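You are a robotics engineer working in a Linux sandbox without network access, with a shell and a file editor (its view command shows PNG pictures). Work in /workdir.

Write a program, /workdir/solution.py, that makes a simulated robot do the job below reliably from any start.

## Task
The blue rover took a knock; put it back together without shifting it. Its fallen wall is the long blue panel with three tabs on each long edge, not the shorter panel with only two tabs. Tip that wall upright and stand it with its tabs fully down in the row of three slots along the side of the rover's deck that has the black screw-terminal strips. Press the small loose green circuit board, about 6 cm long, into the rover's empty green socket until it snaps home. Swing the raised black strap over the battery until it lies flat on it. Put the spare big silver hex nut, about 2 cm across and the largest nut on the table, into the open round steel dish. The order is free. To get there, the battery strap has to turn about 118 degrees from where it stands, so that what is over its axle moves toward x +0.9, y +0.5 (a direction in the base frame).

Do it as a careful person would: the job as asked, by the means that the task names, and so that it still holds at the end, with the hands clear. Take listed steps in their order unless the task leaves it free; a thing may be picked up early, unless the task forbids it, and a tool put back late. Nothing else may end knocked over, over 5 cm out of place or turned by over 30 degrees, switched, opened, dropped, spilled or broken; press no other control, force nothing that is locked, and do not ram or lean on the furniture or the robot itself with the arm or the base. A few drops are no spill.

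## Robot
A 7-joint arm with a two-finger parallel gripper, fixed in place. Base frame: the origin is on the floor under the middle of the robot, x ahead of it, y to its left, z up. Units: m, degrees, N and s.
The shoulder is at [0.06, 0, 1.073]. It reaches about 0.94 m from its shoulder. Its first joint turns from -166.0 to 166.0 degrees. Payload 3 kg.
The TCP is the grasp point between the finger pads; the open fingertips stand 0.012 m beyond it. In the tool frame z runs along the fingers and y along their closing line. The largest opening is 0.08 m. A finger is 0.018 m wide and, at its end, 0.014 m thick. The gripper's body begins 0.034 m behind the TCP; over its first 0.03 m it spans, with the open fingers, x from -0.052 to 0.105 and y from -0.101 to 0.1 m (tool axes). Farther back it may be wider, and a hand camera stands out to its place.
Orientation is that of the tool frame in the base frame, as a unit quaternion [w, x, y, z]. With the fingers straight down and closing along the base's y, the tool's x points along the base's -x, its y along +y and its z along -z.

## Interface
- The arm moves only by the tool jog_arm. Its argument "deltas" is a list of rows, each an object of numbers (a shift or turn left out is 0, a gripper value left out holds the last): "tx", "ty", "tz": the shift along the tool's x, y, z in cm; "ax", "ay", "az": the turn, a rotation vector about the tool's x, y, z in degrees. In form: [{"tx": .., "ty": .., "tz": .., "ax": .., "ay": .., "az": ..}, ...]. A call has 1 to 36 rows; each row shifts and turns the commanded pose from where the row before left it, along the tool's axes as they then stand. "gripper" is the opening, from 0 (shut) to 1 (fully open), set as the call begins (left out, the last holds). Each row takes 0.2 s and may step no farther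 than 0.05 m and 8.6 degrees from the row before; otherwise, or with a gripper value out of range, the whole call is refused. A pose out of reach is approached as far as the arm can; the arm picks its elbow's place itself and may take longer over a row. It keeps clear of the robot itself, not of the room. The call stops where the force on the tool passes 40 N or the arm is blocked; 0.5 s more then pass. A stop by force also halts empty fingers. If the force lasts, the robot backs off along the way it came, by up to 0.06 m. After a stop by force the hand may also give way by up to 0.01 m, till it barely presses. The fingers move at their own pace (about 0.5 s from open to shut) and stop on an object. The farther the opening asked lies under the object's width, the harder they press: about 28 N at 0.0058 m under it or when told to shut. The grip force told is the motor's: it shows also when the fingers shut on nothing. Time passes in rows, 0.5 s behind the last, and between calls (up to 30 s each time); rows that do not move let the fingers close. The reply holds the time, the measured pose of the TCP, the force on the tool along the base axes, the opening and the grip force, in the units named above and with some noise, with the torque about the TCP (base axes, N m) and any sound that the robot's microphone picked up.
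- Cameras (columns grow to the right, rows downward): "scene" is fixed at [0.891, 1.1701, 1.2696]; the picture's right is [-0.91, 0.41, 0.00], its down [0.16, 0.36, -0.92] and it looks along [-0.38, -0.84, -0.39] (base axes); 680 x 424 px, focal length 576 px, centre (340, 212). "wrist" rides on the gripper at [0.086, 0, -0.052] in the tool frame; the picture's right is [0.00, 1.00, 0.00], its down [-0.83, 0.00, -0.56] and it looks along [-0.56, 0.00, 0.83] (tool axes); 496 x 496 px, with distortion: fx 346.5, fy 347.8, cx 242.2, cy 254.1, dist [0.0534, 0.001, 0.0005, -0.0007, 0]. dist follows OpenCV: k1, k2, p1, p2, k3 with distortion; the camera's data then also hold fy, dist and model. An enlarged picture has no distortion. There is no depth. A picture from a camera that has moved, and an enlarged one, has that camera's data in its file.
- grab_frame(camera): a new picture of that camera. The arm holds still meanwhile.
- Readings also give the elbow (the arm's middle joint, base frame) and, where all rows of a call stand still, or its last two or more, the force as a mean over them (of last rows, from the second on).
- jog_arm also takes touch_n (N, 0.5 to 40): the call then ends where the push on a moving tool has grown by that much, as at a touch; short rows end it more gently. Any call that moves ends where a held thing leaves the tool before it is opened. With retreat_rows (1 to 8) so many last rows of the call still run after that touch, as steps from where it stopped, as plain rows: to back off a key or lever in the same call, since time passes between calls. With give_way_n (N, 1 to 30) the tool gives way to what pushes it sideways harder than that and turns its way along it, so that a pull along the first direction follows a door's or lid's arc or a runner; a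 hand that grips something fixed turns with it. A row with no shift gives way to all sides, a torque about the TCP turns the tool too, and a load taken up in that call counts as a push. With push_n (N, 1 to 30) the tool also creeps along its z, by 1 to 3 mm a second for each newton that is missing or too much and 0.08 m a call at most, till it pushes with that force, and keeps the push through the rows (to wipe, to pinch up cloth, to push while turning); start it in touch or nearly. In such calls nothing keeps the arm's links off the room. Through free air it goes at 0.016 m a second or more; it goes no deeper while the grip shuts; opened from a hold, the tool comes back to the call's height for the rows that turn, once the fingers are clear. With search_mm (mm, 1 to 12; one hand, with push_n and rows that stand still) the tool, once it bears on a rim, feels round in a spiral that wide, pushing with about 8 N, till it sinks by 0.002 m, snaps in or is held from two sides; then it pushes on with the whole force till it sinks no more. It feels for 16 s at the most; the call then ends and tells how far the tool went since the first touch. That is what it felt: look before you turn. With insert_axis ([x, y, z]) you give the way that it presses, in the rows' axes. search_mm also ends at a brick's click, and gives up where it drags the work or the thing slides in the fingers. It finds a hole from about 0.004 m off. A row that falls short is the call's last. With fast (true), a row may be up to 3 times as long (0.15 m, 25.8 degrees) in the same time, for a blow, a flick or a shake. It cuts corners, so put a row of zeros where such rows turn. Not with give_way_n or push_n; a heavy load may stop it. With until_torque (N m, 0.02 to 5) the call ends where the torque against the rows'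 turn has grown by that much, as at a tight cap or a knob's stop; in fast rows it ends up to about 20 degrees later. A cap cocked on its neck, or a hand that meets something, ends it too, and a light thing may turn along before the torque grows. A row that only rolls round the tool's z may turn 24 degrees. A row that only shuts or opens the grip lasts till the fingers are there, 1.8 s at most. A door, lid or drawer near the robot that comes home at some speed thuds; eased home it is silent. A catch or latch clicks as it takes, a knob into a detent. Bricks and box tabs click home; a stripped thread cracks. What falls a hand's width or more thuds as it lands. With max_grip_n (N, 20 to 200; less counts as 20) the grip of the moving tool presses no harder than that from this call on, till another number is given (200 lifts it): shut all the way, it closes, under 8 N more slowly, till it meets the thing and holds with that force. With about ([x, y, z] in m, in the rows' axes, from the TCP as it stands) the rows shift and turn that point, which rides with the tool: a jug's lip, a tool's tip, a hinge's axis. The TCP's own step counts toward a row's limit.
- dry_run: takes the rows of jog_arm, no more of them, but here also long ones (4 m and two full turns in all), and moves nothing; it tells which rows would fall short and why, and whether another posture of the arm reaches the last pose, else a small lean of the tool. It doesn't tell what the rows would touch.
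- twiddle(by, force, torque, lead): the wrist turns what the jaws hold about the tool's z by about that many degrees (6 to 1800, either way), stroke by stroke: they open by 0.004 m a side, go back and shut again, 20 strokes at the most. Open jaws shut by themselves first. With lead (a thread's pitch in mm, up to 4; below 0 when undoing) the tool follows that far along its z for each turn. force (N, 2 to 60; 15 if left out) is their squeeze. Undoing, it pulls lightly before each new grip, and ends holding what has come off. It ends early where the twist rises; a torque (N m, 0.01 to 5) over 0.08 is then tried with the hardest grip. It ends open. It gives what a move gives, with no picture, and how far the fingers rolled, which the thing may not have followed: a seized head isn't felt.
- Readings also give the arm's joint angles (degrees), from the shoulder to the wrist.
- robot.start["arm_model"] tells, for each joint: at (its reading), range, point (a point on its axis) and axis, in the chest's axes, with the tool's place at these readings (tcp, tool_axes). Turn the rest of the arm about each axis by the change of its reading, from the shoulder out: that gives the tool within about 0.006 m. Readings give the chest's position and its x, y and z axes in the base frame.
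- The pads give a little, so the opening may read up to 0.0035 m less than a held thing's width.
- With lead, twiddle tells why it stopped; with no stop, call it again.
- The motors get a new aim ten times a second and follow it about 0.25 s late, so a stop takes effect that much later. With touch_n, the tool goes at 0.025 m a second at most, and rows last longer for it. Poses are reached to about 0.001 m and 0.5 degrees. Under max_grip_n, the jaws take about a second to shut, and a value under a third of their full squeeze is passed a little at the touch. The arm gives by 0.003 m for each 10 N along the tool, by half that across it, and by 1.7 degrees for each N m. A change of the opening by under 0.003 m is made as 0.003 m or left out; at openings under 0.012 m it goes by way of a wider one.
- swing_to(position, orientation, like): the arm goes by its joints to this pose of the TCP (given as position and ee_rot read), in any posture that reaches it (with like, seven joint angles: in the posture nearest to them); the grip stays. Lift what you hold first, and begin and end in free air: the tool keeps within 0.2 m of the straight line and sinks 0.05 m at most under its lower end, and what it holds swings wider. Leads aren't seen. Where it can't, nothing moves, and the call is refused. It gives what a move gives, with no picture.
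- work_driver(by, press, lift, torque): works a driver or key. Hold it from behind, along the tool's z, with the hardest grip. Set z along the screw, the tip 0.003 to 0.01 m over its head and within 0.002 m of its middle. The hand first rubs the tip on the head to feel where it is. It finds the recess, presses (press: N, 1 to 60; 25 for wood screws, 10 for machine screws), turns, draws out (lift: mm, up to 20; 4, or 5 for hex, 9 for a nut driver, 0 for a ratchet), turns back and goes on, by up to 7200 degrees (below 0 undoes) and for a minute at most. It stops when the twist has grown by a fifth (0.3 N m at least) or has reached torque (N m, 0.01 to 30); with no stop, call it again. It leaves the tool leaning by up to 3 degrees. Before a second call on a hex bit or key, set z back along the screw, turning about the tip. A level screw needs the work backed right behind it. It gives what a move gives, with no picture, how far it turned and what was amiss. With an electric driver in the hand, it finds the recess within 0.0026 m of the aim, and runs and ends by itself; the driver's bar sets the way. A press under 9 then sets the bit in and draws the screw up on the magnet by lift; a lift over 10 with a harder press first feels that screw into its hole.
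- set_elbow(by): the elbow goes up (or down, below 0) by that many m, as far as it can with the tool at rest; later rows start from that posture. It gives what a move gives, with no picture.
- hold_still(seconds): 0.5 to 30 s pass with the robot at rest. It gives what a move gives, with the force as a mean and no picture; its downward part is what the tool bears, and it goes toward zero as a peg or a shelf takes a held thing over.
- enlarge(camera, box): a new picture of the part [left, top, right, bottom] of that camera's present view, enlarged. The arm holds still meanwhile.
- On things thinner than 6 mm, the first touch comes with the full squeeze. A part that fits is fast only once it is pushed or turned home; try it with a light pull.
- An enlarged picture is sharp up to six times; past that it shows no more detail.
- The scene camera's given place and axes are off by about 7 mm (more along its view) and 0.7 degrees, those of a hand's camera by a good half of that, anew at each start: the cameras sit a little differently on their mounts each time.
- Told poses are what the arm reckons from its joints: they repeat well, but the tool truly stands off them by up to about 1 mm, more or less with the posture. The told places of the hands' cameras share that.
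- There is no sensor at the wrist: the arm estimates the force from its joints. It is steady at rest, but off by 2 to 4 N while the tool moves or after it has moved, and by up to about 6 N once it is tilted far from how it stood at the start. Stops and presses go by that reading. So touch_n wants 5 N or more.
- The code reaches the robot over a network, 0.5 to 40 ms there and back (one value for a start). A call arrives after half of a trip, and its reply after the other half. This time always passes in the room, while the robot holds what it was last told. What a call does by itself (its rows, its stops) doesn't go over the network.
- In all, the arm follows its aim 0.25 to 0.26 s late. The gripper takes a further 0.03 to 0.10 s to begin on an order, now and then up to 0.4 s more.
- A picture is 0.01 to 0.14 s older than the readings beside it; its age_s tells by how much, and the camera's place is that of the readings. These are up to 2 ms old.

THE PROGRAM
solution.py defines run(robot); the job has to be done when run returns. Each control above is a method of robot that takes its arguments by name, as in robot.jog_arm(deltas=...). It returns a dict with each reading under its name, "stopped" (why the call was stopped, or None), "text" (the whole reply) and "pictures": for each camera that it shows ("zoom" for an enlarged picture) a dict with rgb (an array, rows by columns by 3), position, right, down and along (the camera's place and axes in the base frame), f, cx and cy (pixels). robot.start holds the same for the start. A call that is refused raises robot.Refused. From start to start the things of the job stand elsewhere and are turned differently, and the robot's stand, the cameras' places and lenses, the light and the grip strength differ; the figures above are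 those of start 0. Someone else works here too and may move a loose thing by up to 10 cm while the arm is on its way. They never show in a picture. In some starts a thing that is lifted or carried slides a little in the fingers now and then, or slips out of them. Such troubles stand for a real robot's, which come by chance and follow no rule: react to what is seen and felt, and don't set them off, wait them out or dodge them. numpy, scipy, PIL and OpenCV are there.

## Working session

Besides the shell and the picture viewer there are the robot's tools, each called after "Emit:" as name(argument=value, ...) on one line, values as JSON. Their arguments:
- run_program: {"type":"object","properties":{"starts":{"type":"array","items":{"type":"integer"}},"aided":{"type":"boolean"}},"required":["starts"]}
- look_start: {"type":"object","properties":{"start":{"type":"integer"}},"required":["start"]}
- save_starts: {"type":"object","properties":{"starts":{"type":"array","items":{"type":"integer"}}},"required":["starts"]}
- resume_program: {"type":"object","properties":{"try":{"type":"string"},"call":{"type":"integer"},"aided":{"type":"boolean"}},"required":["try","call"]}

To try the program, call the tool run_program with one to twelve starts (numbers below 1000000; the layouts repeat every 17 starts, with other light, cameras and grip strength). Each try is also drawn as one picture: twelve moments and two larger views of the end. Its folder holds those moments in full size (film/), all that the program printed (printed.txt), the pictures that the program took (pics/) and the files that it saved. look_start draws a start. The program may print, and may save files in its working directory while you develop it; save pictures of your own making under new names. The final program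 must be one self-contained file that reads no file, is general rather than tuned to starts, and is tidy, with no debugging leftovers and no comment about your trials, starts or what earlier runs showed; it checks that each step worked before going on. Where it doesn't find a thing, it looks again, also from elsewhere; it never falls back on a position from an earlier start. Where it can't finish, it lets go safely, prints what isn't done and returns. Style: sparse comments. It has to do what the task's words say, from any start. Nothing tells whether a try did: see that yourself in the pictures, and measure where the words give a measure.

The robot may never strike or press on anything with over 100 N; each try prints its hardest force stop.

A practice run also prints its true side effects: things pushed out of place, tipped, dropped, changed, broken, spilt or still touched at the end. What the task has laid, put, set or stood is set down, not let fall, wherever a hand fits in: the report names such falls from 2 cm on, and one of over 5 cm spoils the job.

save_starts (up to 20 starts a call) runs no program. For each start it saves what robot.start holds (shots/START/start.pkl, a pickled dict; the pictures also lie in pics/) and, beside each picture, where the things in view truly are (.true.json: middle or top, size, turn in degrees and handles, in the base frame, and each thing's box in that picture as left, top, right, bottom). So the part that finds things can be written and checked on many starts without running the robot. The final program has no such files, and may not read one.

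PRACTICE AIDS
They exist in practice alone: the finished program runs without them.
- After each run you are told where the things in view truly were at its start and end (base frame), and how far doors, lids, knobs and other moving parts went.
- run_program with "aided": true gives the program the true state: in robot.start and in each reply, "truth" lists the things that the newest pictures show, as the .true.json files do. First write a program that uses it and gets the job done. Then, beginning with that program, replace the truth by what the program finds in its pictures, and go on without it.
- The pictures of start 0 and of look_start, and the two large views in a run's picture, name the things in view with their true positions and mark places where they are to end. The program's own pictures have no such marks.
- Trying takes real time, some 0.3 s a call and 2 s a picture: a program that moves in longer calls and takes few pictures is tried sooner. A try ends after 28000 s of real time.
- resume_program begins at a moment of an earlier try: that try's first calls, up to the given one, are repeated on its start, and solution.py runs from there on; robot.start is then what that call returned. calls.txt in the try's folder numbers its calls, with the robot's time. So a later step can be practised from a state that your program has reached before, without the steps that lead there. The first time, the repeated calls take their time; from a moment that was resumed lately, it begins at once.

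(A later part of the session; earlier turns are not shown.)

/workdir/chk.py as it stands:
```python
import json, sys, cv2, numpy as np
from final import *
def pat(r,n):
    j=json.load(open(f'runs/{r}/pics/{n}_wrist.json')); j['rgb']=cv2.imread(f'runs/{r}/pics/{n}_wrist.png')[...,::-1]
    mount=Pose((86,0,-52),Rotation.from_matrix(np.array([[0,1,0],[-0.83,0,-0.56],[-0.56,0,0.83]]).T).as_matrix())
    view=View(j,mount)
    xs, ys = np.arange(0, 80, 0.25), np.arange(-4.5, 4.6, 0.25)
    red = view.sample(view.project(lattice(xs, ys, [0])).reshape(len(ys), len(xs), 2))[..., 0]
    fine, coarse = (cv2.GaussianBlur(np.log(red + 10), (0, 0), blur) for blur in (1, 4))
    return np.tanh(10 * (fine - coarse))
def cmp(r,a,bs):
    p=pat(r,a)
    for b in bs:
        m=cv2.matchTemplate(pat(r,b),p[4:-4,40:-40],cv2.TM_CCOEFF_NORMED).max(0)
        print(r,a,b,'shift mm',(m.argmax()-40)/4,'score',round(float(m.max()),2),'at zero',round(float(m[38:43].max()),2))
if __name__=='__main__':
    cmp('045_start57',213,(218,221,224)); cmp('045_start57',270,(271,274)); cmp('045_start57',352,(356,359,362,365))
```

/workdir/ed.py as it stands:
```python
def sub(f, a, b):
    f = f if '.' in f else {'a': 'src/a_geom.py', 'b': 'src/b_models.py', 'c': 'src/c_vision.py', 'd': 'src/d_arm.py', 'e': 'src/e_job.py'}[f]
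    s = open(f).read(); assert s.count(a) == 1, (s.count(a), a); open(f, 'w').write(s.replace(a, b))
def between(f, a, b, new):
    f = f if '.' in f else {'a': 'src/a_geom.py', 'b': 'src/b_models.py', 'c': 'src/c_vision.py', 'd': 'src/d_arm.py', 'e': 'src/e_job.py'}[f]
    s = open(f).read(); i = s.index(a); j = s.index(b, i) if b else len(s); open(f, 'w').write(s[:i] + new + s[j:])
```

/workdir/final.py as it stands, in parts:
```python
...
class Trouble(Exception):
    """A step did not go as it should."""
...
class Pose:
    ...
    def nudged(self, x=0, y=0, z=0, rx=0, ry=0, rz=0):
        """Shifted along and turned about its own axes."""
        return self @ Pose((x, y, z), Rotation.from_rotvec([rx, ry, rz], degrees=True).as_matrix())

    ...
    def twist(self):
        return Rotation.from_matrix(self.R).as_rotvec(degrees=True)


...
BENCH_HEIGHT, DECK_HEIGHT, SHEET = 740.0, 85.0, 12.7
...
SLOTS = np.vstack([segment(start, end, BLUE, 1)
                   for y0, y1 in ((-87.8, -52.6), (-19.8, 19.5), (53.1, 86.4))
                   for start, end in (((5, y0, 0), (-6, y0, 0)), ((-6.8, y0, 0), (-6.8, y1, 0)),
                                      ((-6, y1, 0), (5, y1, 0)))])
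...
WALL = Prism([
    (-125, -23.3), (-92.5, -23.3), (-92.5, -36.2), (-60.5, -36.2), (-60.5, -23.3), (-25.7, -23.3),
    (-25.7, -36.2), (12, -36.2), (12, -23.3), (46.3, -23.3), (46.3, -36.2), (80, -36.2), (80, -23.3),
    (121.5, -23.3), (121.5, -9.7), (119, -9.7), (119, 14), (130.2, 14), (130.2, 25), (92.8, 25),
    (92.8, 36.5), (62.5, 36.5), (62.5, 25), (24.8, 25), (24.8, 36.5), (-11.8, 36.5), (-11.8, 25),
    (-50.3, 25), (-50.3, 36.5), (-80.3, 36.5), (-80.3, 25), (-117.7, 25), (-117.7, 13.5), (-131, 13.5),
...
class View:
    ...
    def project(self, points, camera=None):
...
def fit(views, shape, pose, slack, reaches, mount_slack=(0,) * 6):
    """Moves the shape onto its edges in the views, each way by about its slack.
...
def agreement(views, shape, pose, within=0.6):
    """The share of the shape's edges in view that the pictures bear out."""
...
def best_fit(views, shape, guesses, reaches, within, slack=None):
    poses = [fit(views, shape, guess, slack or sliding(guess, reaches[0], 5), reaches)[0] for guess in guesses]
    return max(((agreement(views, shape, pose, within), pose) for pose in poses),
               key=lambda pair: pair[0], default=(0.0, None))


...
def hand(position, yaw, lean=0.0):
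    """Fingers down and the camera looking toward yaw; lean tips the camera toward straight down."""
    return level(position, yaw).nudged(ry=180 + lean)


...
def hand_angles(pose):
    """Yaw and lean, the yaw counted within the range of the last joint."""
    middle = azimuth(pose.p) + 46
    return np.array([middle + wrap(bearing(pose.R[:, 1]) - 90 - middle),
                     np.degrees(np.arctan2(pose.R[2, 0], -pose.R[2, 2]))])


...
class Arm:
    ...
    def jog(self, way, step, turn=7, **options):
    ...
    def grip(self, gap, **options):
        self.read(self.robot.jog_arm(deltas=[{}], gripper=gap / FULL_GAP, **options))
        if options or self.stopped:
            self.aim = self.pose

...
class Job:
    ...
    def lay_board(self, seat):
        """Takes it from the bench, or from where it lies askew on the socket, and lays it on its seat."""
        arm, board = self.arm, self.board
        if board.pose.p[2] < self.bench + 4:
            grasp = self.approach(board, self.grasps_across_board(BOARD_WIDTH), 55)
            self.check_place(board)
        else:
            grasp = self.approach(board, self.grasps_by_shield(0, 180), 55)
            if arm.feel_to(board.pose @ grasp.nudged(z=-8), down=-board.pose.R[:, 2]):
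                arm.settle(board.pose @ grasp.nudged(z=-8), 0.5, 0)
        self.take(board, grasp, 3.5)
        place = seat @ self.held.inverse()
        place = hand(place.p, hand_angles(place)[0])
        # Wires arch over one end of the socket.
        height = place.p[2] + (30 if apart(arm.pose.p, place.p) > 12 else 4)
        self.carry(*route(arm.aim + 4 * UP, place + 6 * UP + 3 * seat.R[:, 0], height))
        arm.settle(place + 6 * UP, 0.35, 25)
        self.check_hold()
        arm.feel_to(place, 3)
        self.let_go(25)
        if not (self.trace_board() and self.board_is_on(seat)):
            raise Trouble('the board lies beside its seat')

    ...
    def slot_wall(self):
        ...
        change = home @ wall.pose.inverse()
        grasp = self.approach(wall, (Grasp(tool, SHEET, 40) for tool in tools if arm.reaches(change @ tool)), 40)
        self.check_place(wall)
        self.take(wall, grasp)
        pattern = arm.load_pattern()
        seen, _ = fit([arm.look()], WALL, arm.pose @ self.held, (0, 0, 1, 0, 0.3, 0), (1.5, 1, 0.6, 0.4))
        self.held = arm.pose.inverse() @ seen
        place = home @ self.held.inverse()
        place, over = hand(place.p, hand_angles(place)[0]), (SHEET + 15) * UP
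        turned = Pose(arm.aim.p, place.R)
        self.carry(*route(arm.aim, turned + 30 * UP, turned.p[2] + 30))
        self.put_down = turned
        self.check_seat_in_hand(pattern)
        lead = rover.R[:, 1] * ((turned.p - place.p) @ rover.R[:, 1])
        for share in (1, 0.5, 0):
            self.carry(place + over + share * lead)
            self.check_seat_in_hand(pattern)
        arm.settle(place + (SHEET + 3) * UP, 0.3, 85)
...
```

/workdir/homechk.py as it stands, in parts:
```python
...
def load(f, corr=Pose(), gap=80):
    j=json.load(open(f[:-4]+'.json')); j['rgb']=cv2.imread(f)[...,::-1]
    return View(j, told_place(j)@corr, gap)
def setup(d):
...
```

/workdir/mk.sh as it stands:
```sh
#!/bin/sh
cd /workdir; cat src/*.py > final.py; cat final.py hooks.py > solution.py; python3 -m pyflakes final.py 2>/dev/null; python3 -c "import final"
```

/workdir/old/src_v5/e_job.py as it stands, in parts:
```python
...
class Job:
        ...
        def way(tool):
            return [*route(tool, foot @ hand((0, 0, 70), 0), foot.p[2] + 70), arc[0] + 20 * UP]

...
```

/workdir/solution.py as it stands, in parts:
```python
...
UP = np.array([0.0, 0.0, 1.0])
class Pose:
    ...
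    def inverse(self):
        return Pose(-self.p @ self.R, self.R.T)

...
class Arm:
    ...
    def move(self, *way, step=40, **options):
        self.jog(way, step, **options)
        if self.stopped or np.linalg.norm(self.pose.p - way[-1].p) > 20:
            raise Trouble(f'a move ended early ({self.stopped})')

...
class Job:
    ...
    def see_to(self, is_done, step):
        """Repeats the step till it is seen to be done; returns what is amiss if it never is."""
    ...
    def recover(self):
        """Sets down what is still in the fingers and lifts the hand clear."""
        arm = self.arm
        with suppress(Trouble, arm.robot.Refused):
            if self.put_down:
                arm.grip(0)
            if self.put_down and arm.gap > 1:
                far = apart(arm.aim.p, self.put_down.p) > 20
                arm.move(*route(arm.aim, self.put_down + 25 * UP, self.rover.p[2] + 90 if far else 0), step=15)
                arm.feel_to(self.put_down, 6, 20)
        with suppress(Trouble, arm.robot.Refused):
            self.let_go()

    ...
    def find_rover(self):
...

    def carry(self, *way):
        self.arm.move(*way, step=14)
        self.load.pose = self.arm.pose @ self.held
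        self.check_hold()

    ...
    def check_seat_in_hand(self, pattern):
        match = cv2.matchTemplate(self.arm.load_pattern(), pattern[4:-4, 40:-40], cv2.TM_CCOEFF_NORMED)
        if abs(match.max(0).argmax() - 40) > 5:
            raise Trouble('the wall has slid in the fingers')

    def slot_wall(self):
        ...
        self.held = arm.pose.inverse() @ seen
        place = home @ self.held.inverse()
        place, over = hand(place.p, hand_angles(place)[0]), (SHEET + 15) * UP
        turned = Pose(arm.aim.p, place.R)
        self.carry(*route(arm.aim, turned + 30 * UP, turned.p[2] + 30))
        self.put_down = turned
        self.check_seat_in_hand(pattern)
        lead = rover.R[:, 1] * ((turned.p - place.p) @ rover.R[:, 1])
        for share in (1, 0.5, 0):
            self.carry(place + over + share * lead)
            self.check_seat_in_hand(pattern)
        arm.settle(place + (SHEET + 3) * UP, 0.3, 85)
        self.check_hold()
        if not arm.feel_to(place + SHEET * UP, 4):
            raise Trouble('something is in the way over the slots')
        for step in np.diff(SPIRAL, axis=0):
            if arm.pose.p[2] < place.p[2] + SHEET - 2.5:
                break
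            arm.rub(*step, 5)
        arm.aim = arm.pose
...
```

View /workdir/v/m.png

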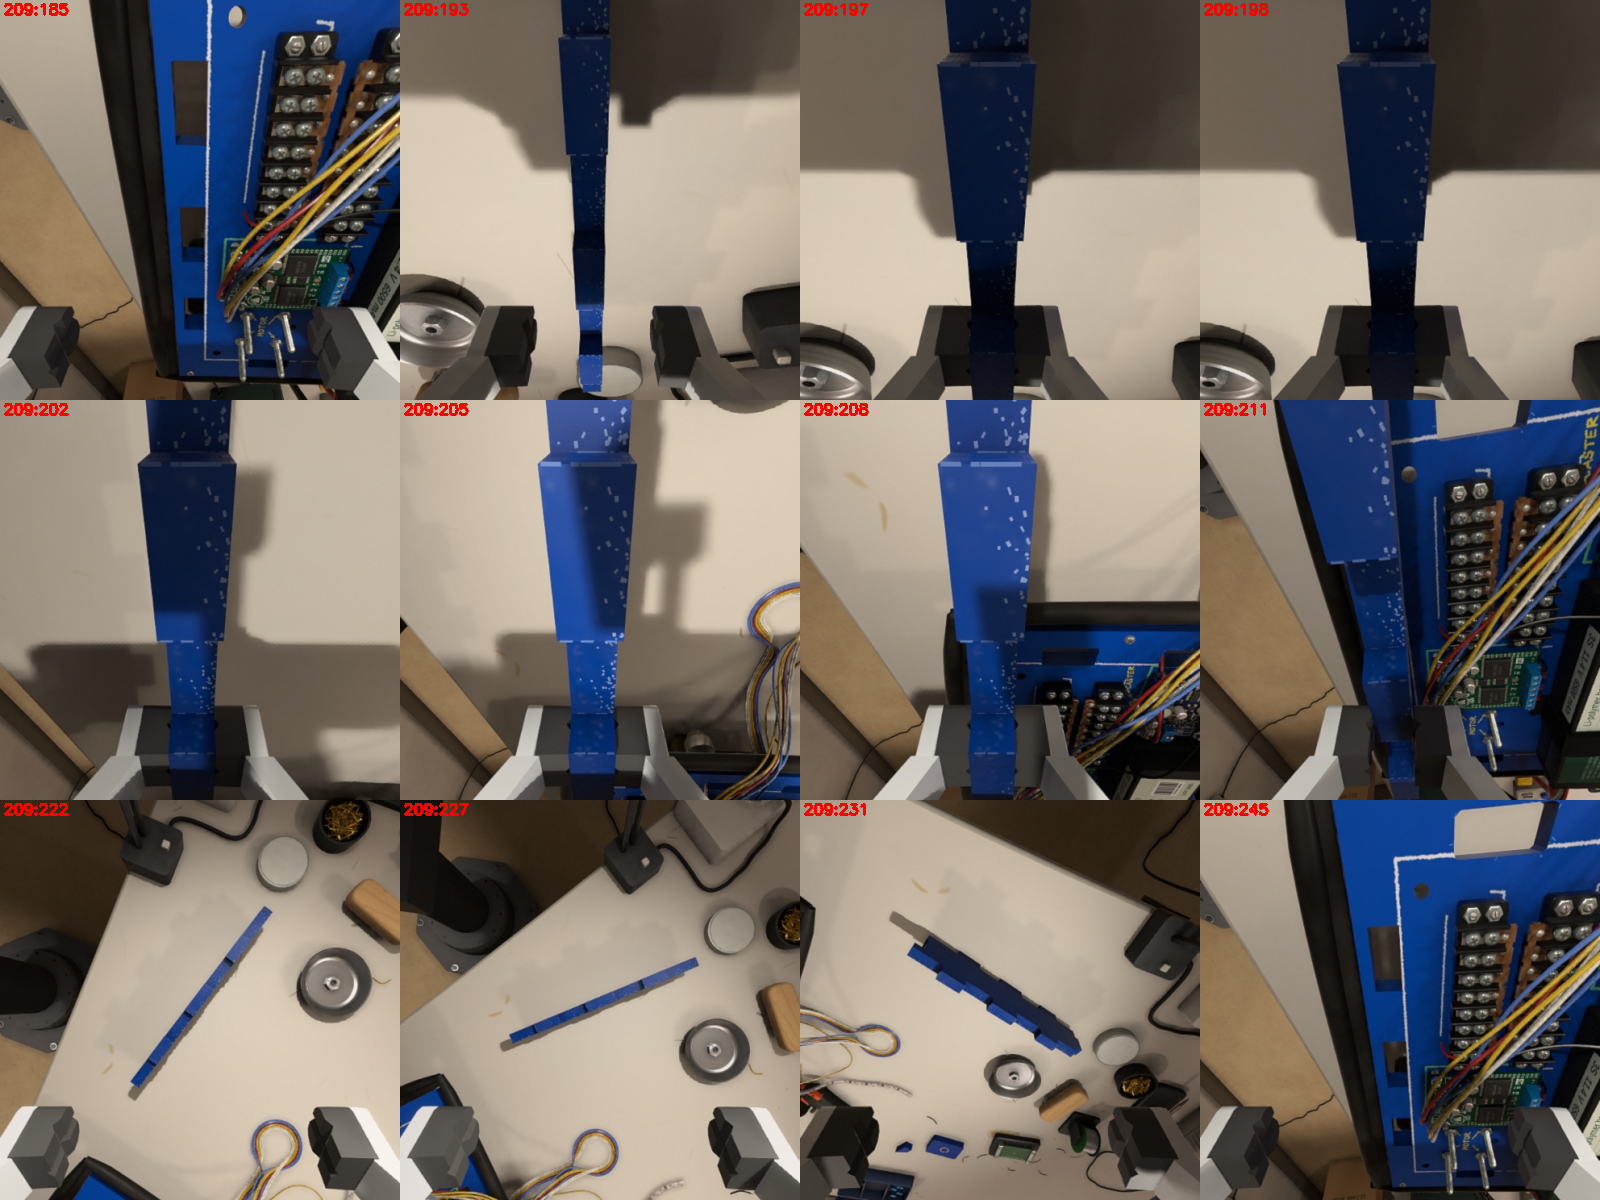

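```bash
cd /workdir && python3 -c "
from chk import cmp
cmp('054_start210',188,(192,)); cmp('054_start203',294,(299,302))
cmp('045_start57',213,(218,221,224)); cmp('045_start57',270,(271,274))
import cv2,glob,numpy as np
ims=[]
for r,n in (('054_start210',188),('054_start210',192),('054_start203',294),('054_start203',302),('045_start57',213),('045_start57',224),('054_start209',208),('054_start209',211)):
    im=cv2.imread(glob.glob(f'runs/{r}/pics/{n:03d}_*.png')[0])[:,100:340]
    im=np.uint8(255*(im/255)**0.6).copy()
    cv2.putText(im,f'{r[9:]}:{n}',(3,14),0,0.5,(0,0,255),2); ims.append(im)
cv2.imwrite('v/m.png',np.hstack(ims))
"; grep -l "slid in the fingers" runs/*/trace.txt | head -20
```

```text
054_start210 188 192 shift mm 1.75 score 0.35 at zero 0.17
054_start203 294 299 shift mm 0.0 score 0.69 at zero 0.69
054_start203 294 302 shift mm 3.5 score 0.39 at zero 0.29
045_start57 213 218 shift mm 0.0 score 0.5 at zero 0.5
045_start57 213 221 shift mm 0.0 score 0.49 at zero 0.49
045_start57 213 224 shift mm -7.75 score 0.17 at zero 0.06
045_start57 270 271 shift mm 0.0 score 0.88 at zero 0.88
045_start57 270 274 shift mm 0.0 score 0.85 at zero 0.85
runs/027_start2/trace.txt
runs/031_start3/trace.txt
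runs/033_start32/trace.txt
runs/041_start11/trace.txt
```

View /workdir/v/m.png

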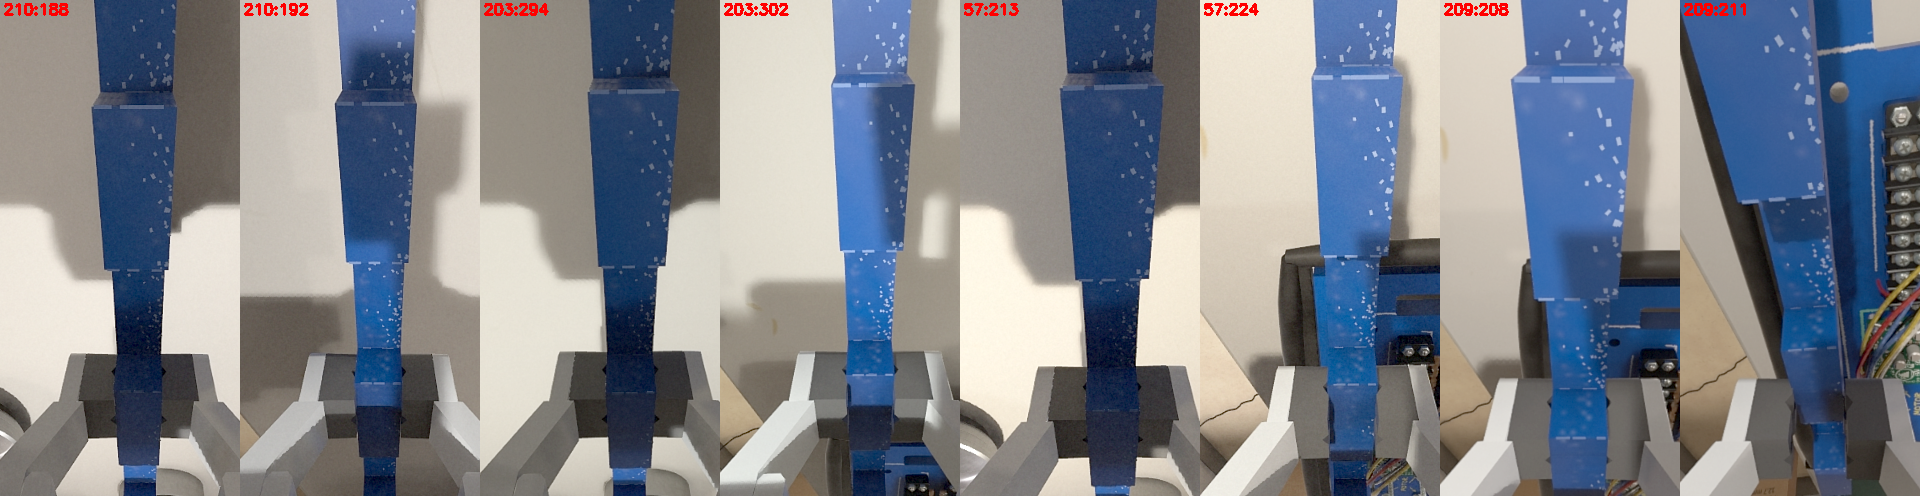

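```bash
cd /workdir && python3 - <<'EOF'
from ed import *
sub('e',"""    def carry(self, *way):
        self.arm.move(*way, step=14)
""","""    def carry(self, *way, **options):
        self.arm.move(*way, step=14, **options)
""")
sub('e',"""        for share in (1, 0.5, 0):
            self.carry(place + over + share * lead)
            self.check_seat_in_hand(pattern)
""","""        # A wall that slides in the fingers may catch on the deck, so it feels its way over that.
        for share, options in ((1, {}), (0.5, {'touch_n': 8}), (0, {'touch_n': 8})):
            self.carry(place + over + share * lead, **options)
            self.check_seat_in_hand(pattern)
""")
sub('e',"self.rover.p[2] + 90 if far else 0","self.rover.p[2] + 110 if far else 0")
EOF
./mk.sh; cat >> solution.py <<'EOF'
_carry = Job.carry
_n = [0]
def _carry2(self, *way, **o):
    if o:
        _n[0] += 1
        if _n[0] == 1:
            self.arm.move(self.arm.aim + -20 * UP, step=10); way = [w + -20 * UP for w in way]
    f0 = self.arm.force
    try: _carry(self, *way, **o)
    finally:
        if o: print('leg', _n[0], 'F', f0, self.arm.force, self.rover.inverse()(self.arm.pose.p).round(), self.arm.stopped)
Job.carry = _carry2
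def run(robot):
    job = Job(robot); job.find_rover()
    print(job.see_to(job.wall_is_home, job.stand_wall))
EOF
```

```text
(no output)
```

Emit:
run_program(starts=[209,200,211], aided=false)

```text
start 209: the program ran to its end; ended at 290 s after 200 calls; force stops 0; side effects: none; picture: runs/055_start209/film.png
truly, at the start (base frame, m): slotted wall panel middle [0.234, 0.482, 0.746], turned -60.0 degrees; far deck slots top [0.473, 0.246, 0.812], turned 120.0 degrees; rover chassis middle [0.539, 0.393, 0.805], turned 120.0 degrees; battery strap middle [0.575, 0.234, 0.88], turned to 120.0 degrees (shut -3.0, open 170.0); nut middle [0.368, 0.58, 0.744], turned 135.0 degrees; steel parts dish middle [0.32, 0.685, 0.752], turned 142.0 degrees; motor nut middle [0.538, 0.205, 0.827], turned 120.0 degrees; motor nut middle [0.559, 0.219, 0.827], turned 120.0 degrees; motor nut middle [0.552, 0.179, 0.827], turned 120.0 degrees; motor nut middle [0.575, 0.19, 0.827], turned 120.0 degrees; rover battery middle [0.6, 0.271, 0.839], turned 120.0 degrees; drive wheel middle [0.52, 0.177, 0.778], turned to 0.0 degrees (shut 0.0, open 360.0); timber stand middle [0.595, 0.286, 0.776], turned 120.0 degrees; motor nut middle [0.673, 0.281, 0.827], turned 120.0 degrees; motor nut middle [0.688, 0.253, 0.827], turned 120.0 degrees; motor nut middle [0.697, 0.293, 0.827], turned 120.0 degrees
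truly, at the end (base frame, m): slotted wall panel middle [0.479, 0.236, 0.849], turned 122.0 degrees; far deck slots top [0.476, 0.242, 0.812], turned 122.0 degrees; rover chassis middle [0.538, 0.391, 0.805], turned 122.0 degrees; battery strap middle [0.578, 0.232, 0.88], turned to 120.2 degrees (shut -3.0, open 170.0); nut middle [0.368, 0.58, 0.744], turned 135.0 degrees; steel parts dish middle [0.32, 0.685, 0.752], turned 142.0 degrees; rover battery middle [0.602, 0.27, 0.839], turned 122.0 degrees; reverse switch middle [0.552, 0.352, 0.837], slid to 0.0 (shut 0.0, open 0.003); test button middle [0.541, 0.366, 0.835], slid to -0.0 (shut 0.0, open 0.001); motor nut middle [0.542, 0.202, 0.827], turned 122.0 degrees; caster nut middle [0.517, 0.358, 0.827], turned 122.0 degrees; motor nut middle [0.579, 0.188, 0.827], turned 122.0 degrees; caster nut middle [0.565, 0.387, 0.827], turned 122.0 degrees; motor nut middle [0.556, 0.176, 0.827], turned 122.0 degrees; timber stand middle [0.596, 0.284, 0.776], turned 121.0 degrees; drive wheel middle [0.524, 0.174, 0.778], turned to 0.0 degrees (shut 0.0, open 360.0)
truly, parts that move: battery strap turns from -3 (shut) to 170 (open) degrees: 120 at the start, 120 to 120.2 on the way, 120.2 at the end; drive wheel turns from 0 (shut) to 360 (open) degrees: 0 at the start, 0 to 0 on the way, 0 at the end; test button slides from 0 (shut) to 1 (open) mm: -0 at the start, -0 to -0 on the way, -0 at the end; brass wool slides from 0 (shut) to 11 (open) mm: -0 at the start, -0 to -0 on the way, -0 at the end; work lamp switch slides from 0 (shut) to 8 (open) mm: 8 at the start, 8 to 8 on the way, 8 at the end; glue gun switch slides from 0 (shut) to 8 (open) mm: 0 at the start, 0 to 0 on the way, 0 at the end; drive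 wheel turns from 0 (shut) to 360 (open) degrees: 0 at the start, 0 to 0 on the way, 0 at the end; drive wheel turns from 0 (shut) to 360 (open) degrees: 0 at the start, 0 to 0 on the way, 0 at the end
leg 1 F [ 0.4 -0.2 -0.4] [-1.  -0.6 -0.7] [ -0. 231.  63.] stopped in row 8: the force on the tool changed by as much as was asked; the commanded pose now lies on the row's line, as far along as the tool got
T: ( 8: the force on the tool changed by  [ -0. 231.  63.]
T: ( 3: the held thing left the tool; the [-46. 322.  12.]
leg 2 F [-1.5 -0.4 -2.2] [-0.7  0.5 -1.4] [ -4. 157.  81.] None
leg 3 F [-0.7  0.4 -1.4] [-0.2  2.3 -2.5] [  0. -11.  82.] None
None

start 200: the program ran to its end; ended at 294 s after 209 calls; force stops 0; side effects: none; picture: runs/055_start200/film.png
truly, at the start (base frame, m): slotted wall panel middle [0.269, 0.518, 0.746], turned -60.0 degrees; far deck slots top [0.508, 0.282, 0.812], turned 120.0 degrees; rover chassis middle [0.574, 0.429, 0.805], turned 120.0 degrees; battery strap middle [0.61, 0.269, 0.88], turned to 120.0 degrees (shut -3.0, open 170.0); nut middle [0.403, 0.615, 0.744], turned 135.0 degrees; steel parts dish middle [0.403, 0.728, 0.752], turned 135.0 degrees; motor nut middle [0.573, 0.241, 0.827], turned 120.0 degrees; motor nut middle [0.595, 0.254, 0.827], turned 120.0 degrees; motor nut middle [0.587, 0.214, 0.827], turned 120.0 degrees; motor nut middle [0.611, 0.226, 0.827], turned 120.0 degrees; rover battery middle [0.636, 0.307, 0.839], turned 120.0 degrees; drive wheel middle [0.555, 0.212, 0.778], turned to 0.0 degrees (shut 0.0, open 360.0); timber stand middle [0.63, 0.321, 0.776], turned 120.0 degrees; motor nut middle [0.708, 0.316, 0.827], turned 120.0 degrees; motor nut middle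 [0.724, 0.289, 0.827], turned 120.0 degrees; motor nut middle [0.732, 0.329, 0.827], turned 120.0 degrees
truly, at the end (base frame, m): slotted wall panel middle [0.518, 0.266, 0.849], turned 124.0 degrees; far deck slots top [0.515, 0.271, 0.812], turned 124.0 degrees; rover chassis middle [0.572, 0.422, 0.805], turned 124.0 degrees; battery strap middle [0.618, 0.264, 0.88], turned to 120.1 degrees (shut -3.0, open 170.0); nut middle [0.403, 0.615, 0.744], turned 135.0 degrees; steel parts dish middle [0.403, 0.728, 0.752], turned 135.0 degrees; rover battery middle [0.641, 0.303, 0.839], turned 124.0 degrees; light switch middle [0.585, 0.381, 0.837], slid to 0.0 (shut 0.0, open 0.003); test button middle [0.576, 0.397, 0.835], slid to -0.0 (shut 0.0, open 0.001); motor nut middle [0.582, 0.234, 0.827], turned 124.0 degrees; caster nut middle [0.553, 0.388, 0.827], turned 124.0 degrees; motor nut middle [0.62, 0.221, 0.827], turned 124.0 degrees; motor nut middle [0.598, 0.208, 0.827], turned 124.0 degrees; caster nut middle [0.599, 0.419, 0.827], turned 124.0 degrees; timber stand middle [0.634, 0.318, 0.776], turned 123.0 degrees; drive wheel middle [0.566, 0.204, 0.778], turned to 0.0 degrees (shut 0.0, open 360.0)
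truly, parts that move: battery strap turns from -3 (shut) to 170 (open) degrees: 120 at the start, 120 to 120.1 on the way, 120.1 at the end; drive wheel turns from 0 (shut) to 360 (open) degrees: 0 at the start, 0 to 0 on the way, 0 at the end; test button slides from 0 (shut) to 1 (open) mm: -0 at the start, -0 to -0 on the way, -0 at the end; brass wool slides from 0 (shut) to 11 (open) mm: -0 at the start, -0 to -0 on the way, -0 at the end; work lamp switch slides from 0 (shut) to 8 (open) mm: 8 at the start, 8 to 8 on the way, 8 at the end; glue gun switch slides from 0 (shut) to 8 (open) mm: 0 at the start, 0 to 0 on the way, 0 at the end; drive wheel turns from 0 (shut) to 360 (open) degrees: 0 at the start, 0 to 0 on the way, 0 at the end; drive wheel turns from 0 (shut) to 360 (open) degrees: 0 at the start, 0 to 0 on the way, 0 at the end
leg 1 F [ 0.  -0.5 -1.8] [-0.6 -1.1 -2.2] [ -1. 224.  62.] stopped in row 8: the force on the tool changed by as much as was asked; the commanded pose now lies on the row's line, as far along as the tool got
T: ( 8: the force on the tool changed by  [ -1. 224.  62.]
T: the rover was not where it had been [ 91.  -5. 246.]
leg 2 F [-1.1 -1.4 -2.9] [ 0.2  1.6 -2.8] [ -0. 166.  82.] None
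leg 3 F [-0.1  2.1 -2.6] [ 0.3 -0.7 -1.3] [-0. -7. 81.] None
None

start 211: the program ran to its end; ended at 299 s after 206 calls; force stops 0; side effects: none; picture: runs/055_start211/film.png
truly, at the start (base frame, m): slotted wall panel middle [0.198, 0.447, 0.746], turned -60.0 degrees; far deck slots top [0.438, 0.211, 0.812], turned 120.0 degrees; rover chassis middle [0.504, 0.358, 0.805], turned 120.0 degrees; battery strap middle [0.54, 0.198, 0.88], turned to 120.0 degrees (shut -3.0, open 170.0); nut middle [0.332, 0.544, 0.744], turned 135.0 degrees; steel parts dish middle [0.238, 0.606, 0.752], turned -43.0 degrees; caster nut middle [0.482, 0.326, 0.827], turned 120.0 degrees; motor nut middle [0.503, 0.17, 0.827], turned 120.0 degrees; motor nut middle [0.524, 0.183, 0.827], turned 120.0 degrees; rover battery middle [0.565, 0.236, 0.839], turned 120.0 degrees; motor nut middle [0.517, 0.143, 0.827], turned 120.0 degrees; motor nut middle [0.54, 0.155, 0.827], turned 120.0 degrees; drive wheel middle [0.484, 0.142, 0.778], turned to 0.0 degrees (shut 0.0, open 360.0); timber stand middle [0.559, 0.251, 0.776], turned 120.0 degrees; motor nut middle [0.637, 0.245, 0.827], turned 120.0 degrees; motor nut middle [0.653, 0.218, 0.827], turned 120.0 degrees
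truly, at the end (base frame, m): slotted wall panel middle [0.468, 0.17, 0.849], turned 131.0 degrees; far deck slots top [0.463, 0.175, 0.812], turned 132.0 degrees; rover chassis middle [0.499, 0.333, 0.805], turned 132.0 degrees; battery strap middle [0.566, 0.183, 0.88], turned to 120.2 degrees (shut -3.0, open 170.0); nut middle [0.332, 0.544, 0.744], turned 135.0 degrees; steel parts dish middle [0.238, 0.606, 0.752], turned -43.0 degrees; rover battery middle [0.583, 0.225, 0.839], turned 131.0 degrees; reverse switch middle [0.52, 0.297, 0.837], slid to 0.0 (shut 0.0, open 0.003); test button middle [0.506, 0.309, 0.835], slid to -0.0 (shut 0.0, open 0.001); caster nut middle [0.485, 0.297, 0.827], turned 132.0 degrees; motor nut middle [0.535, 0.148, 0.827], turned 132.0 degrees; caster nut middle [0.526, 0.334, 0.827], turned 132.0 degrees; motor nut middle [0.575, 0.141, 0.827], turned 132.0 degrees; motor nut middle [0.554, 0.125, 0.827], turned 132.0 degrees; timber stand middle [0.574, 0.239, 0.776], turned 131.0 degrees; drive wheel middle [0.523, 0.117, 0.778], turned to 0.0 degrees (shut 0.0, open 360.0)
truly, parts that move: battery strap turns from -3 (shut) to 170 (open) degrees: 120 at the start, 120 to 120.2 on the way, 120.2 at the end; drive wheel turns from 0 (shut) to 360 (open) degrees: 0 at the start, 0 to 0 on the way, 0 at the end; test button slides from 0 (shut) to 1 (open) mm: -0 at the start, -0 to -0 on the way, -0 at the end; brass wool slides from 0 (shut) to 11 (open) mm: -0 at the start, -0 to -0 on the way, -0 at the end; work lamp switch slides from 0 (shut) to 8 (open) mm: 8 at the start, 8 to 8 on the way, 8 at the end; glue gun switch slides from 0 (shut) to 8 (open) mm: 0 at the start, 0 to 0 on the way, 0 at the end; drive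 wheel turns from 0 (shut) to 360 (open) degrees: 0 at the start, 0 to 0 on the way, 0 at the end; drive wheel turns from 0 (shut) to 360 (open) degrees: 0 at the start, 0 to 0 on the way, 0 at the end
leg 1 F [-0.2  0.1 -1.5] [ 1.   0.7 -2.8] [ -1. 191.  62.] stopped in row 11: the force on the tool changed by as much as was asked; the commanded pose now lies on the row's line, as far along as the tool got
T: ( 11: the force on the tool changed by [ -1. 191.  62.]
T: the rover was not where it had been [ 94.   8. 253.]
leg 2 F [-0.5 -0.7 -3.6] [-1.  -0.9 -2.3] [ -1. 182.  81.] None
leg 3 F [-0.8 -0.2 -2.1] [-0.6 -0.1 -3.3] [-2. -8. 81.] None
None
```

```bash
cd /workdir && grep -B3 "slid in the fingers" runs/027_start2/trace.txt runs/031_start3/trace.txt runs/033_start32/trace.txt runs/041_start11/trace.txt | grep -v "^--" | cut -c1-150 | grep -E "RAISED|pattern" | head -30
cat > slide.py <<'EOF'
import json, sys, cv2, numpy as np, glob
from final import *
np.set_printoptions(precision=1,suppress=True,linewidth=200)
mount=Pose((86,0,-52),Rotation.from_matrix(np.array([[0,1,0],[-0.83,0,-0.56],[-0.56,0,0.83]]).T).as_matrix())
def vw(r,n):
    j=json.load(open(f'runs/{r}/pics/{n:03d}_wrist.json')); j['rgb']=cv2.imread(f'runs/{r}/pics/{n:03d}_wrist.png')[...,::-1]
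    return View(j,mount,12.5)
def held(v,guesses,slack):
    return best_fit([v],WALL,guesses,(2,1.2,0.7,0.4,0.3),0.25,slack)
def one(r,a,b):
    g=[hand((0,31.5,0),t).inverse() for t in (0,)]
    up=Pose().nudged(rx=90)
    g=[(up.inverse()@hand(up((0,31.5,0)),t)).inverse() for t in (0,180)]
    s0,p0=held(vw(r,a),g,(2,2,2,1,1,1))
    G=[p0.nudged(y=31.5).nudged(x,y,rz=t).nudged(y=-31.5) for x in (-6,-3,0,3,6) for y in (0,-4,-8,-12) for t in (-12,-8,-4,0,4,8,12)]
    s1,p1=held(vw(r,b),G,(2,2,0.5,0.5,0.5,2))
    o=p0.inverse()@p1
    tabs=np.array([(-92.5,-36.2,0),(0,-36.2,0),(80,-36.2,0),(0,31.5,0)])
    print(r,a,b,f'{s0:.2f} {s1:.2f} pitch {o.twist[2]:.1f} tab drop',(o(tabs)-tabs)[:3,1],'grip pt',(o(tabs)-tabs)[3], 'x of wall in tool', p0.R[0,0].round())
    return p0,p1
if __name__=='__main__':
    ims=[]
    for r,a,b in (('054_start210',188,192),('054_start203',294,302),('045_start57',213,224),('054_start209',197,208)):
        p0,p1=one(r,a,b)
        for n,p in ((a,p0),(b,p1)):
            v=vw(r,n); im=np.uint8(255*(v.rgb[...,::-1]/255)**0.6).copy()
            e=WALL.edges; e=e[e[:,1]>20]
            for q in v.project(p(e[:,:3])): cv2.circle(im,tuple(np.int32(q.clip(-99,999)+0.5)),1,(0,255,0),-1)
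            ims.append(im[:,130:350])
    cv2.imwrite('v/m.png',np.hstack(ims))
EOF
python3 slide.py
```

```text
runs/027_start2/trace.txt-  pattern 0 0 0.90 at0 0.90
runs/027_start2/trace.txt-  pattern 0 0 0.86 at0 0.86
runs/027_start2/trace.txt-  pattern 25 -3 0.30 at0 0.13
runs/027_start2/trace.txt:slot_wall() RAISED Trouble('the wall has slid in the fingers')
runs/027_start2/trace.txt:stand_wall() RAISED Trouble('the wall has slid in the fingers')
runs/031_start3/trace.txt-  pattern 0 0 0.72 at0 0.72
runs/031_start3/trace.txt-  pattern 0 0 0.72 at0 0.72
runs/031_start3/trace.txt-  pattern 16 0 0.30 at0 0.10
runs/031_start3/trace.txt:slot_wall() RAISED Trouble('the wall has slid in the fingers')
runs/031_start3/trace.txt:stand_wall() RAISED Trouble('the wall has slid in the fingers')
runs/033_start32/trace.txt-  pattern 0 0 0.45 at0 0.45
runs/033_start32/trace.txt-  pattern 25 -2 0.20 at0 0.04
runs/033_start32/trace.txt:slot_wall() RAISED Trouble('the wall has slid in the fingers')
runs/033_start32/trace.txt:stand_wall() RAISED Trouble('the wall has slid in the fingers')
runs/041_start11/trace.txt-  pattern 0 0 0.89 at0 0.89
runs/041_start11/trace.txt-  pattern 0 0 0.87 at0 0.87
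runs/041_start11/trace.txt-  pattern 14 0 0.41 at0 0.15
runs/041_start11/trace.txt:slot_wall() RAISED Trouble('the wall has slid in the fingers')
runs/041_start11/trace.txt:stand_wall() RAISED Trouble('the wall has slid in the fingers')
runs/041_start11/trace.txt-  pattern 0 0 0.88 at0 0.88
runs/041_start11/trace.txt-  pattern 26 -1 0.31 at0 0.07
runs/041_start11/trace.txt:slot_wall() RAISED Trouble('the wall has slid in the fingers')
runs/041_start11/trace.txt:stand_wall() RAISED Trouble('the wall has slid in the fingers')
054_start210 188 192 0.87 1.00 pitch 0.1 tab drop [-2.5 -2.3 -2.1] grip pt [ 0.8 -2.3 -0. ] x of wall in tool -1.0
054_start203 294 302 0.98 0.93 pitch 0.2 tab drop [-5.4 -5.  -4.7] grip pt [ 0. -5. -0.] x of wall in tool -1.0
045_start57 213 224 0.99 0.72 pitch 0.1 tab drop [-6.6 -6.4 -6.2] grip pt [-0.1 -6.4 -0. ] x of wall in tool -1.0
054_start209 197 208 0.98 0.86 pitch 0.9 tab drop [-0.3  1.1  2.3] grip pt [-0.1  1.1 -0. ] x of wall in tool -1.0
```

View /workdir/v/m.png

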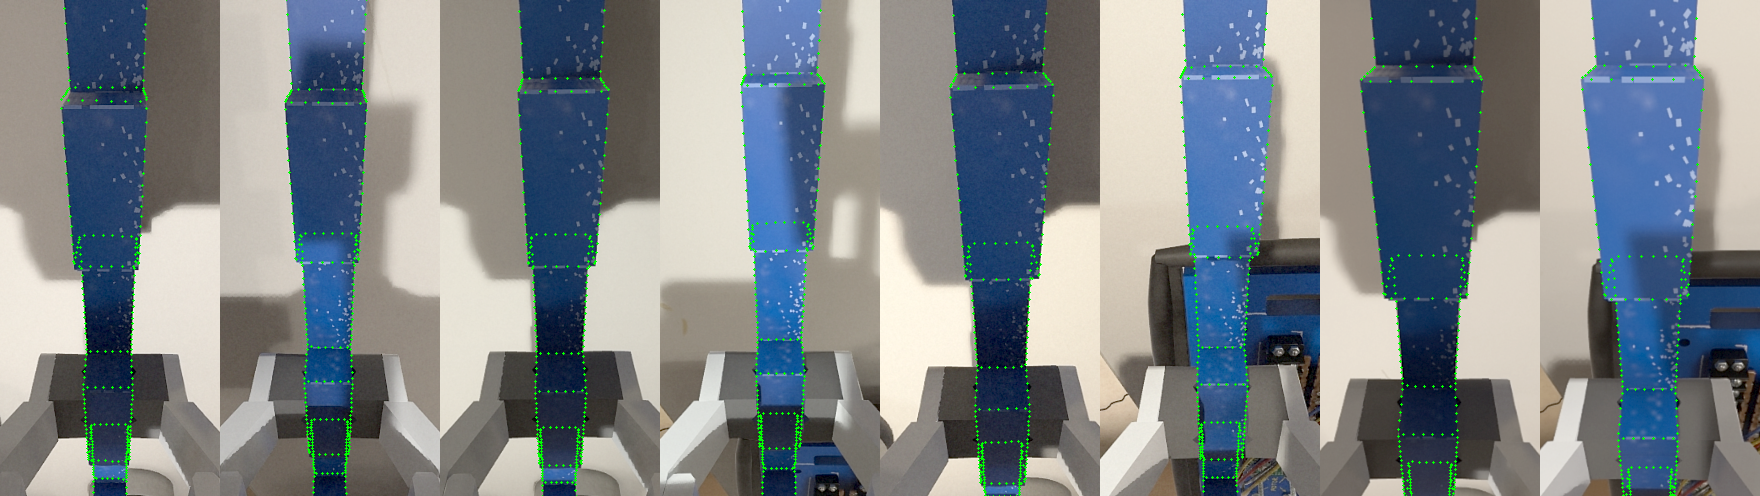

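```bash
cd /workdir && cat > t211.py <<'EOF'
from slide import *
import homechk as H
d='runs/054_start209'
P,rover,corr=H.setup(d)
s0,p0=held(vw('054_start209',197),[(Pose().nudged(rx=90).inverse()@hand(Pose().nudged(rx=90)((0,31.5,0)),t)).inverse() for t in (0,180)],(2,2,2,1,1,1))
v=vw('054_start209',211)
rng=np.random.default_rng(0)
G=[p0.nudged(y=31.5).nudged(rng.uniform(-40,10),rng.uniform(-18,3),0,rng.uniform(-15,15),rng.uniform(-8,8),rng.uniform(-10,10)).nudged(y=-31.5) for _ in range(500)]
R=[]
for g in G:
    p=fit([v],WALL,g,(4,4,2,4,3,3),(4,3,2,1,.6,.4))[0]; R.append((agreement([v],WALL,p,0.3),p))
R.sort(key=lambda r:-r[0])
w=H.load(d+'/pics/211_wrist.png',corr,12.5)
moved=best_fit([H.load(d+f'/pics/{n}_wrist.png',corr) for n in (253,257,261)],rover_edges,[rover.nudged(0,-26,0,rz=3.5)],(10,6,4,2,1),1,(10,10,2,0,0,3))
print(moved[0],(rover.inverse()@moved[1]).p,(rover.inverse()@moved[1]).yaw)
for s,p in R[:6]:
    o=p0.inverse()@p
    inrover=moved[1].inverse()@w.camera@mount.inverse()@p
    print(round(s,2),o((0,31.5,0))-(0,31.5,0),o.twist,'tabs in rover',inrover([(-92.5,-36.2,0),(-7,-36.2,0),(80,-36.2,0)]).tolist().__repr__()[:0],inrover([(-76,-36.2,0),(-7,-36.2,0),(63,-36.2,0)]).ravel())
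im=np.uint8(255*(v.rgb[...,::-1]/255)**0.6); im=cv2.resize(im,None,fx=2,fy=2,interpolation=cv2.INTER_CUBIC); raw=im.copy()
e=WALL.edges; e=e[e[:,1]>20]
for q in v.project(R[0][1](e[:,:3])): cv2.circle(im,tuple(np.int32(2*q.clip(-99,999)+1)),1,(0,255,0),-1)
for q in w.project(moved[1](SLOTS[:,:3])): cv2.circle(im,tuple(np.int32(2*q.clip(-99,999)+1)),1,(0,0,255),-1)
cv2.imwrite('v/m.png',np.hstack([raw[:,100:800],im[:,100:800]]))
EOF
python3 t211.py
```

```text
0.9057734204793029 [  0.6 -26.   -0. ] 3.2560583832835226
0.78 [-14.6 -12.7   1.3] [-2.5  5.  -6.2] tabs in rover  [ -6.2 120.6  12.9  -3.   52.2   4.5   0.2 -17.2  -3.9]
0.76 [-14.6 -12.6   1.3] [-2.5  5.  -6.1] tabs in rover  [ -6.2 120.5  12.8  -3.   52.    4.6   0.3 -17.4  -3.8]
0.76 [-14.6 -12.5   1.3] [-2.5  5.  -6. ] tabs in rover  [ -6.3 120.4  12.8  -3.   51.9   4.6   0.3 -17.5  -3.6]
0.76 [-13.5 -13.6   1.5] [-2.3  5.  -6.1] tabs in rover  [ -6.2 119.5  11.9  -3.   51.1   3.6   0.3 -18.4  -4.8]
0.76 [-13.5 -13.6   1.5] [-2.3  5.  -6.1] tabs in rover  [ -6.2 119.5  11.8  -3.   51.    3.6   0.3 -18.4  -4.8]
0.76 [-14.6 -12.6   1.3] [-2.5  5.  -6.1] tabs in rover  [ -6.2 120.5  12.8  -3.   52.    4.6   0.3 -17.4  -3.7]
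```

View /workdir/v/m.png

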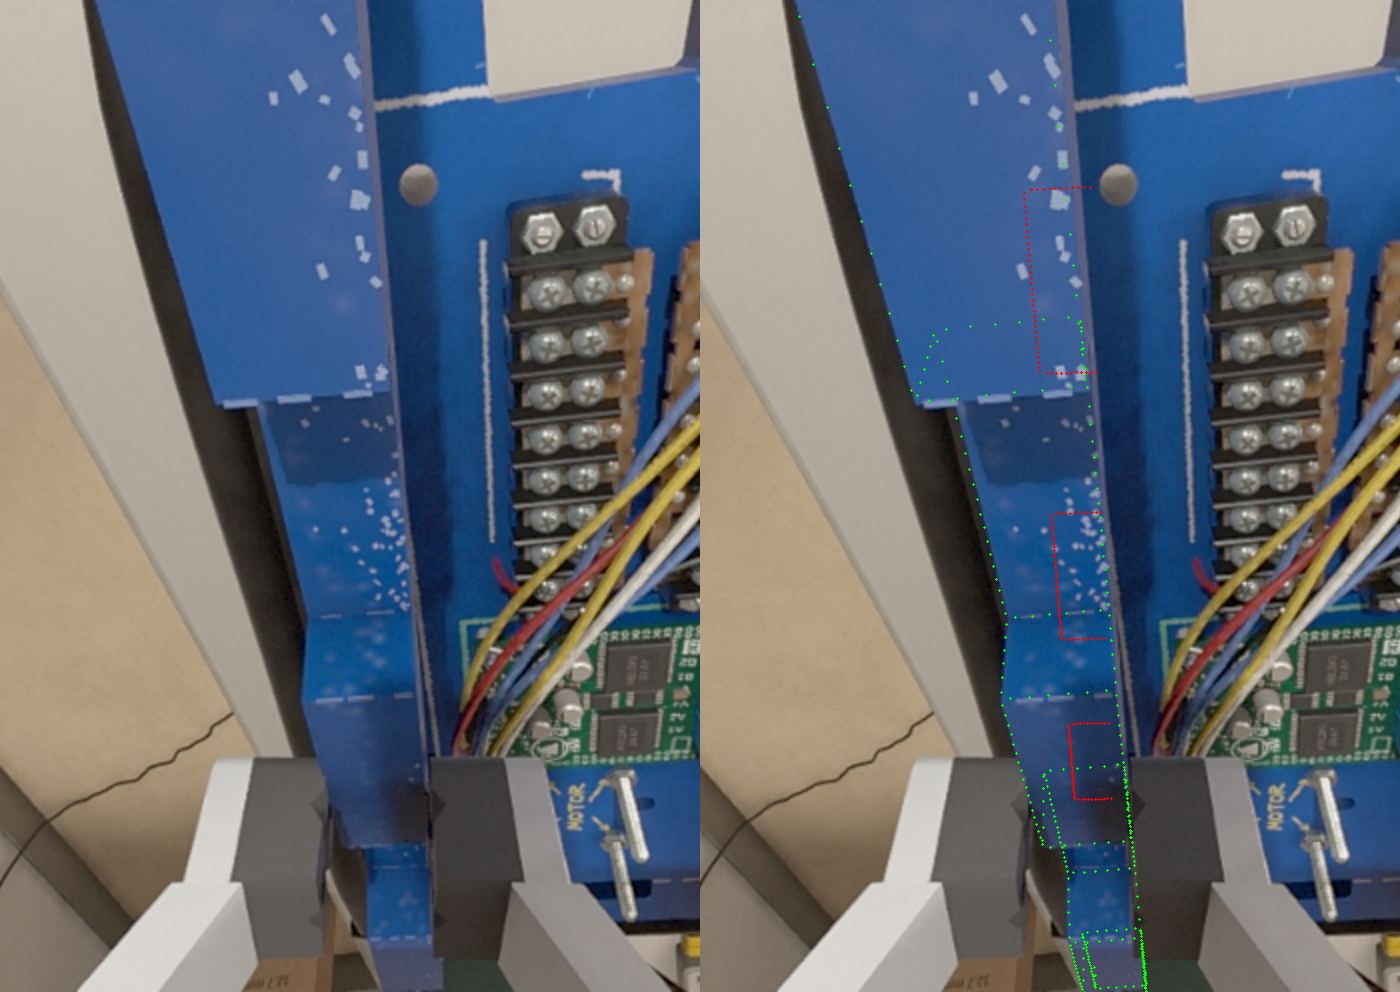

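```bash
cd /workdir && python3 - <<'EOF'
from ed import *
sub('e',"""    def carry(self, *way, **options):
        self.arm.move(*way, step=14, **options)
""","""    def carry(self, *way):
        self.arm.move(*way, step=14)
""")
sub('e',"""        # A wall that slides in the fingers may catch on the deck, so it feels its way over that.
        for share, options in ((1, {}), (0.5, {'touch_n': 8}), (0, {'touch_n': 8})):
            self.carry(place + over + share * lead, **options)
            self.check_seat_in_hand(pattern)
""","""        # It passes over the deck by more than it can slide down in the fingers, lest it drag the rover.
        over = place + (SHEET + 26) * UP
        for stop in (over + lead, over):
            self.carry(stop)
            self.check_seat_in_hand(pattern)
""")
sub('e',"""        place, over = hand(place.p, hand_angles(place)[0]), (SHEET + 15) * UP
""","""        place = hand(place.p, hand_angles(place)[0])
""")
EOF
./mk.sh; diff old/final_v9.py final.py; cat > h_drop.py <<'EOF'
import os
_carry = Job.carry
_done = []
def _carry2(self, *way):
    y0, y1 = (self.rover.inverse()(p.p)[1] for p in (self.arm.aim, way[-1]))
    if self.load is self.wall and len(way) == 1 and y0 > 250 and y1 < 20 and not _done:
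        _done.append(1)
        y = np.random.default_rng(int.from_bytes(os.urandom(4), 'little')).uniform(0, 230)
        arm = self.arm; at = lambda y: arm.aim + (way[-1].p - arm.aim.p) * (y0 - y) / (y0 - y1)
        a, b = at(y + 25), at(y - 17)
        arm.move(a, step=14)
        arm.jog([b], 14, gripper=(arm.gap + 4) / 80)
        arm.grip(0)
        print('dropped at', round(y), 'gap', arm.gap)
        self.wall.pose = arm.pose @ self.held
        raise Trouble('forced drop')
    _carry(self, *way)
Job.carry = _carry2
def run(robot):
    job = Job(robot); job.find_rover()
    print('RESULT', job.see_to(job.wall_is_home, job.stand_wall))
EOF
cat h_drop.py >> solution.py
```

```text
746c746
<                 arm.move(*route(arm.aim, self.put_down + 25 * UP, self.rover.p[2] + 90 if far else 0), step=15)
---
>                 arm.move(*route(arm.aim, self.put_down + 25 * UP, self.rover.p[2] + 110 if far else 0), step=15)
1245c1245
<         place, over = hand(place.p, hand_angles(place)[0]), (SHEET + 15) * UP
---
>         place = hand(place.p, hand_angles(place)[0])
1251,1252c1251,1254
<         for share in (1, 0.5, 0):
<             self.carry(place + over + share * lead)
---
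>         # It passes over the deck by more than it can slide down in the fingers, lest it drag the rover.
>         over = place + (SHEET + 26) * UP
>         for stop in (over + lead, over):
>             self.carry(stop)
```

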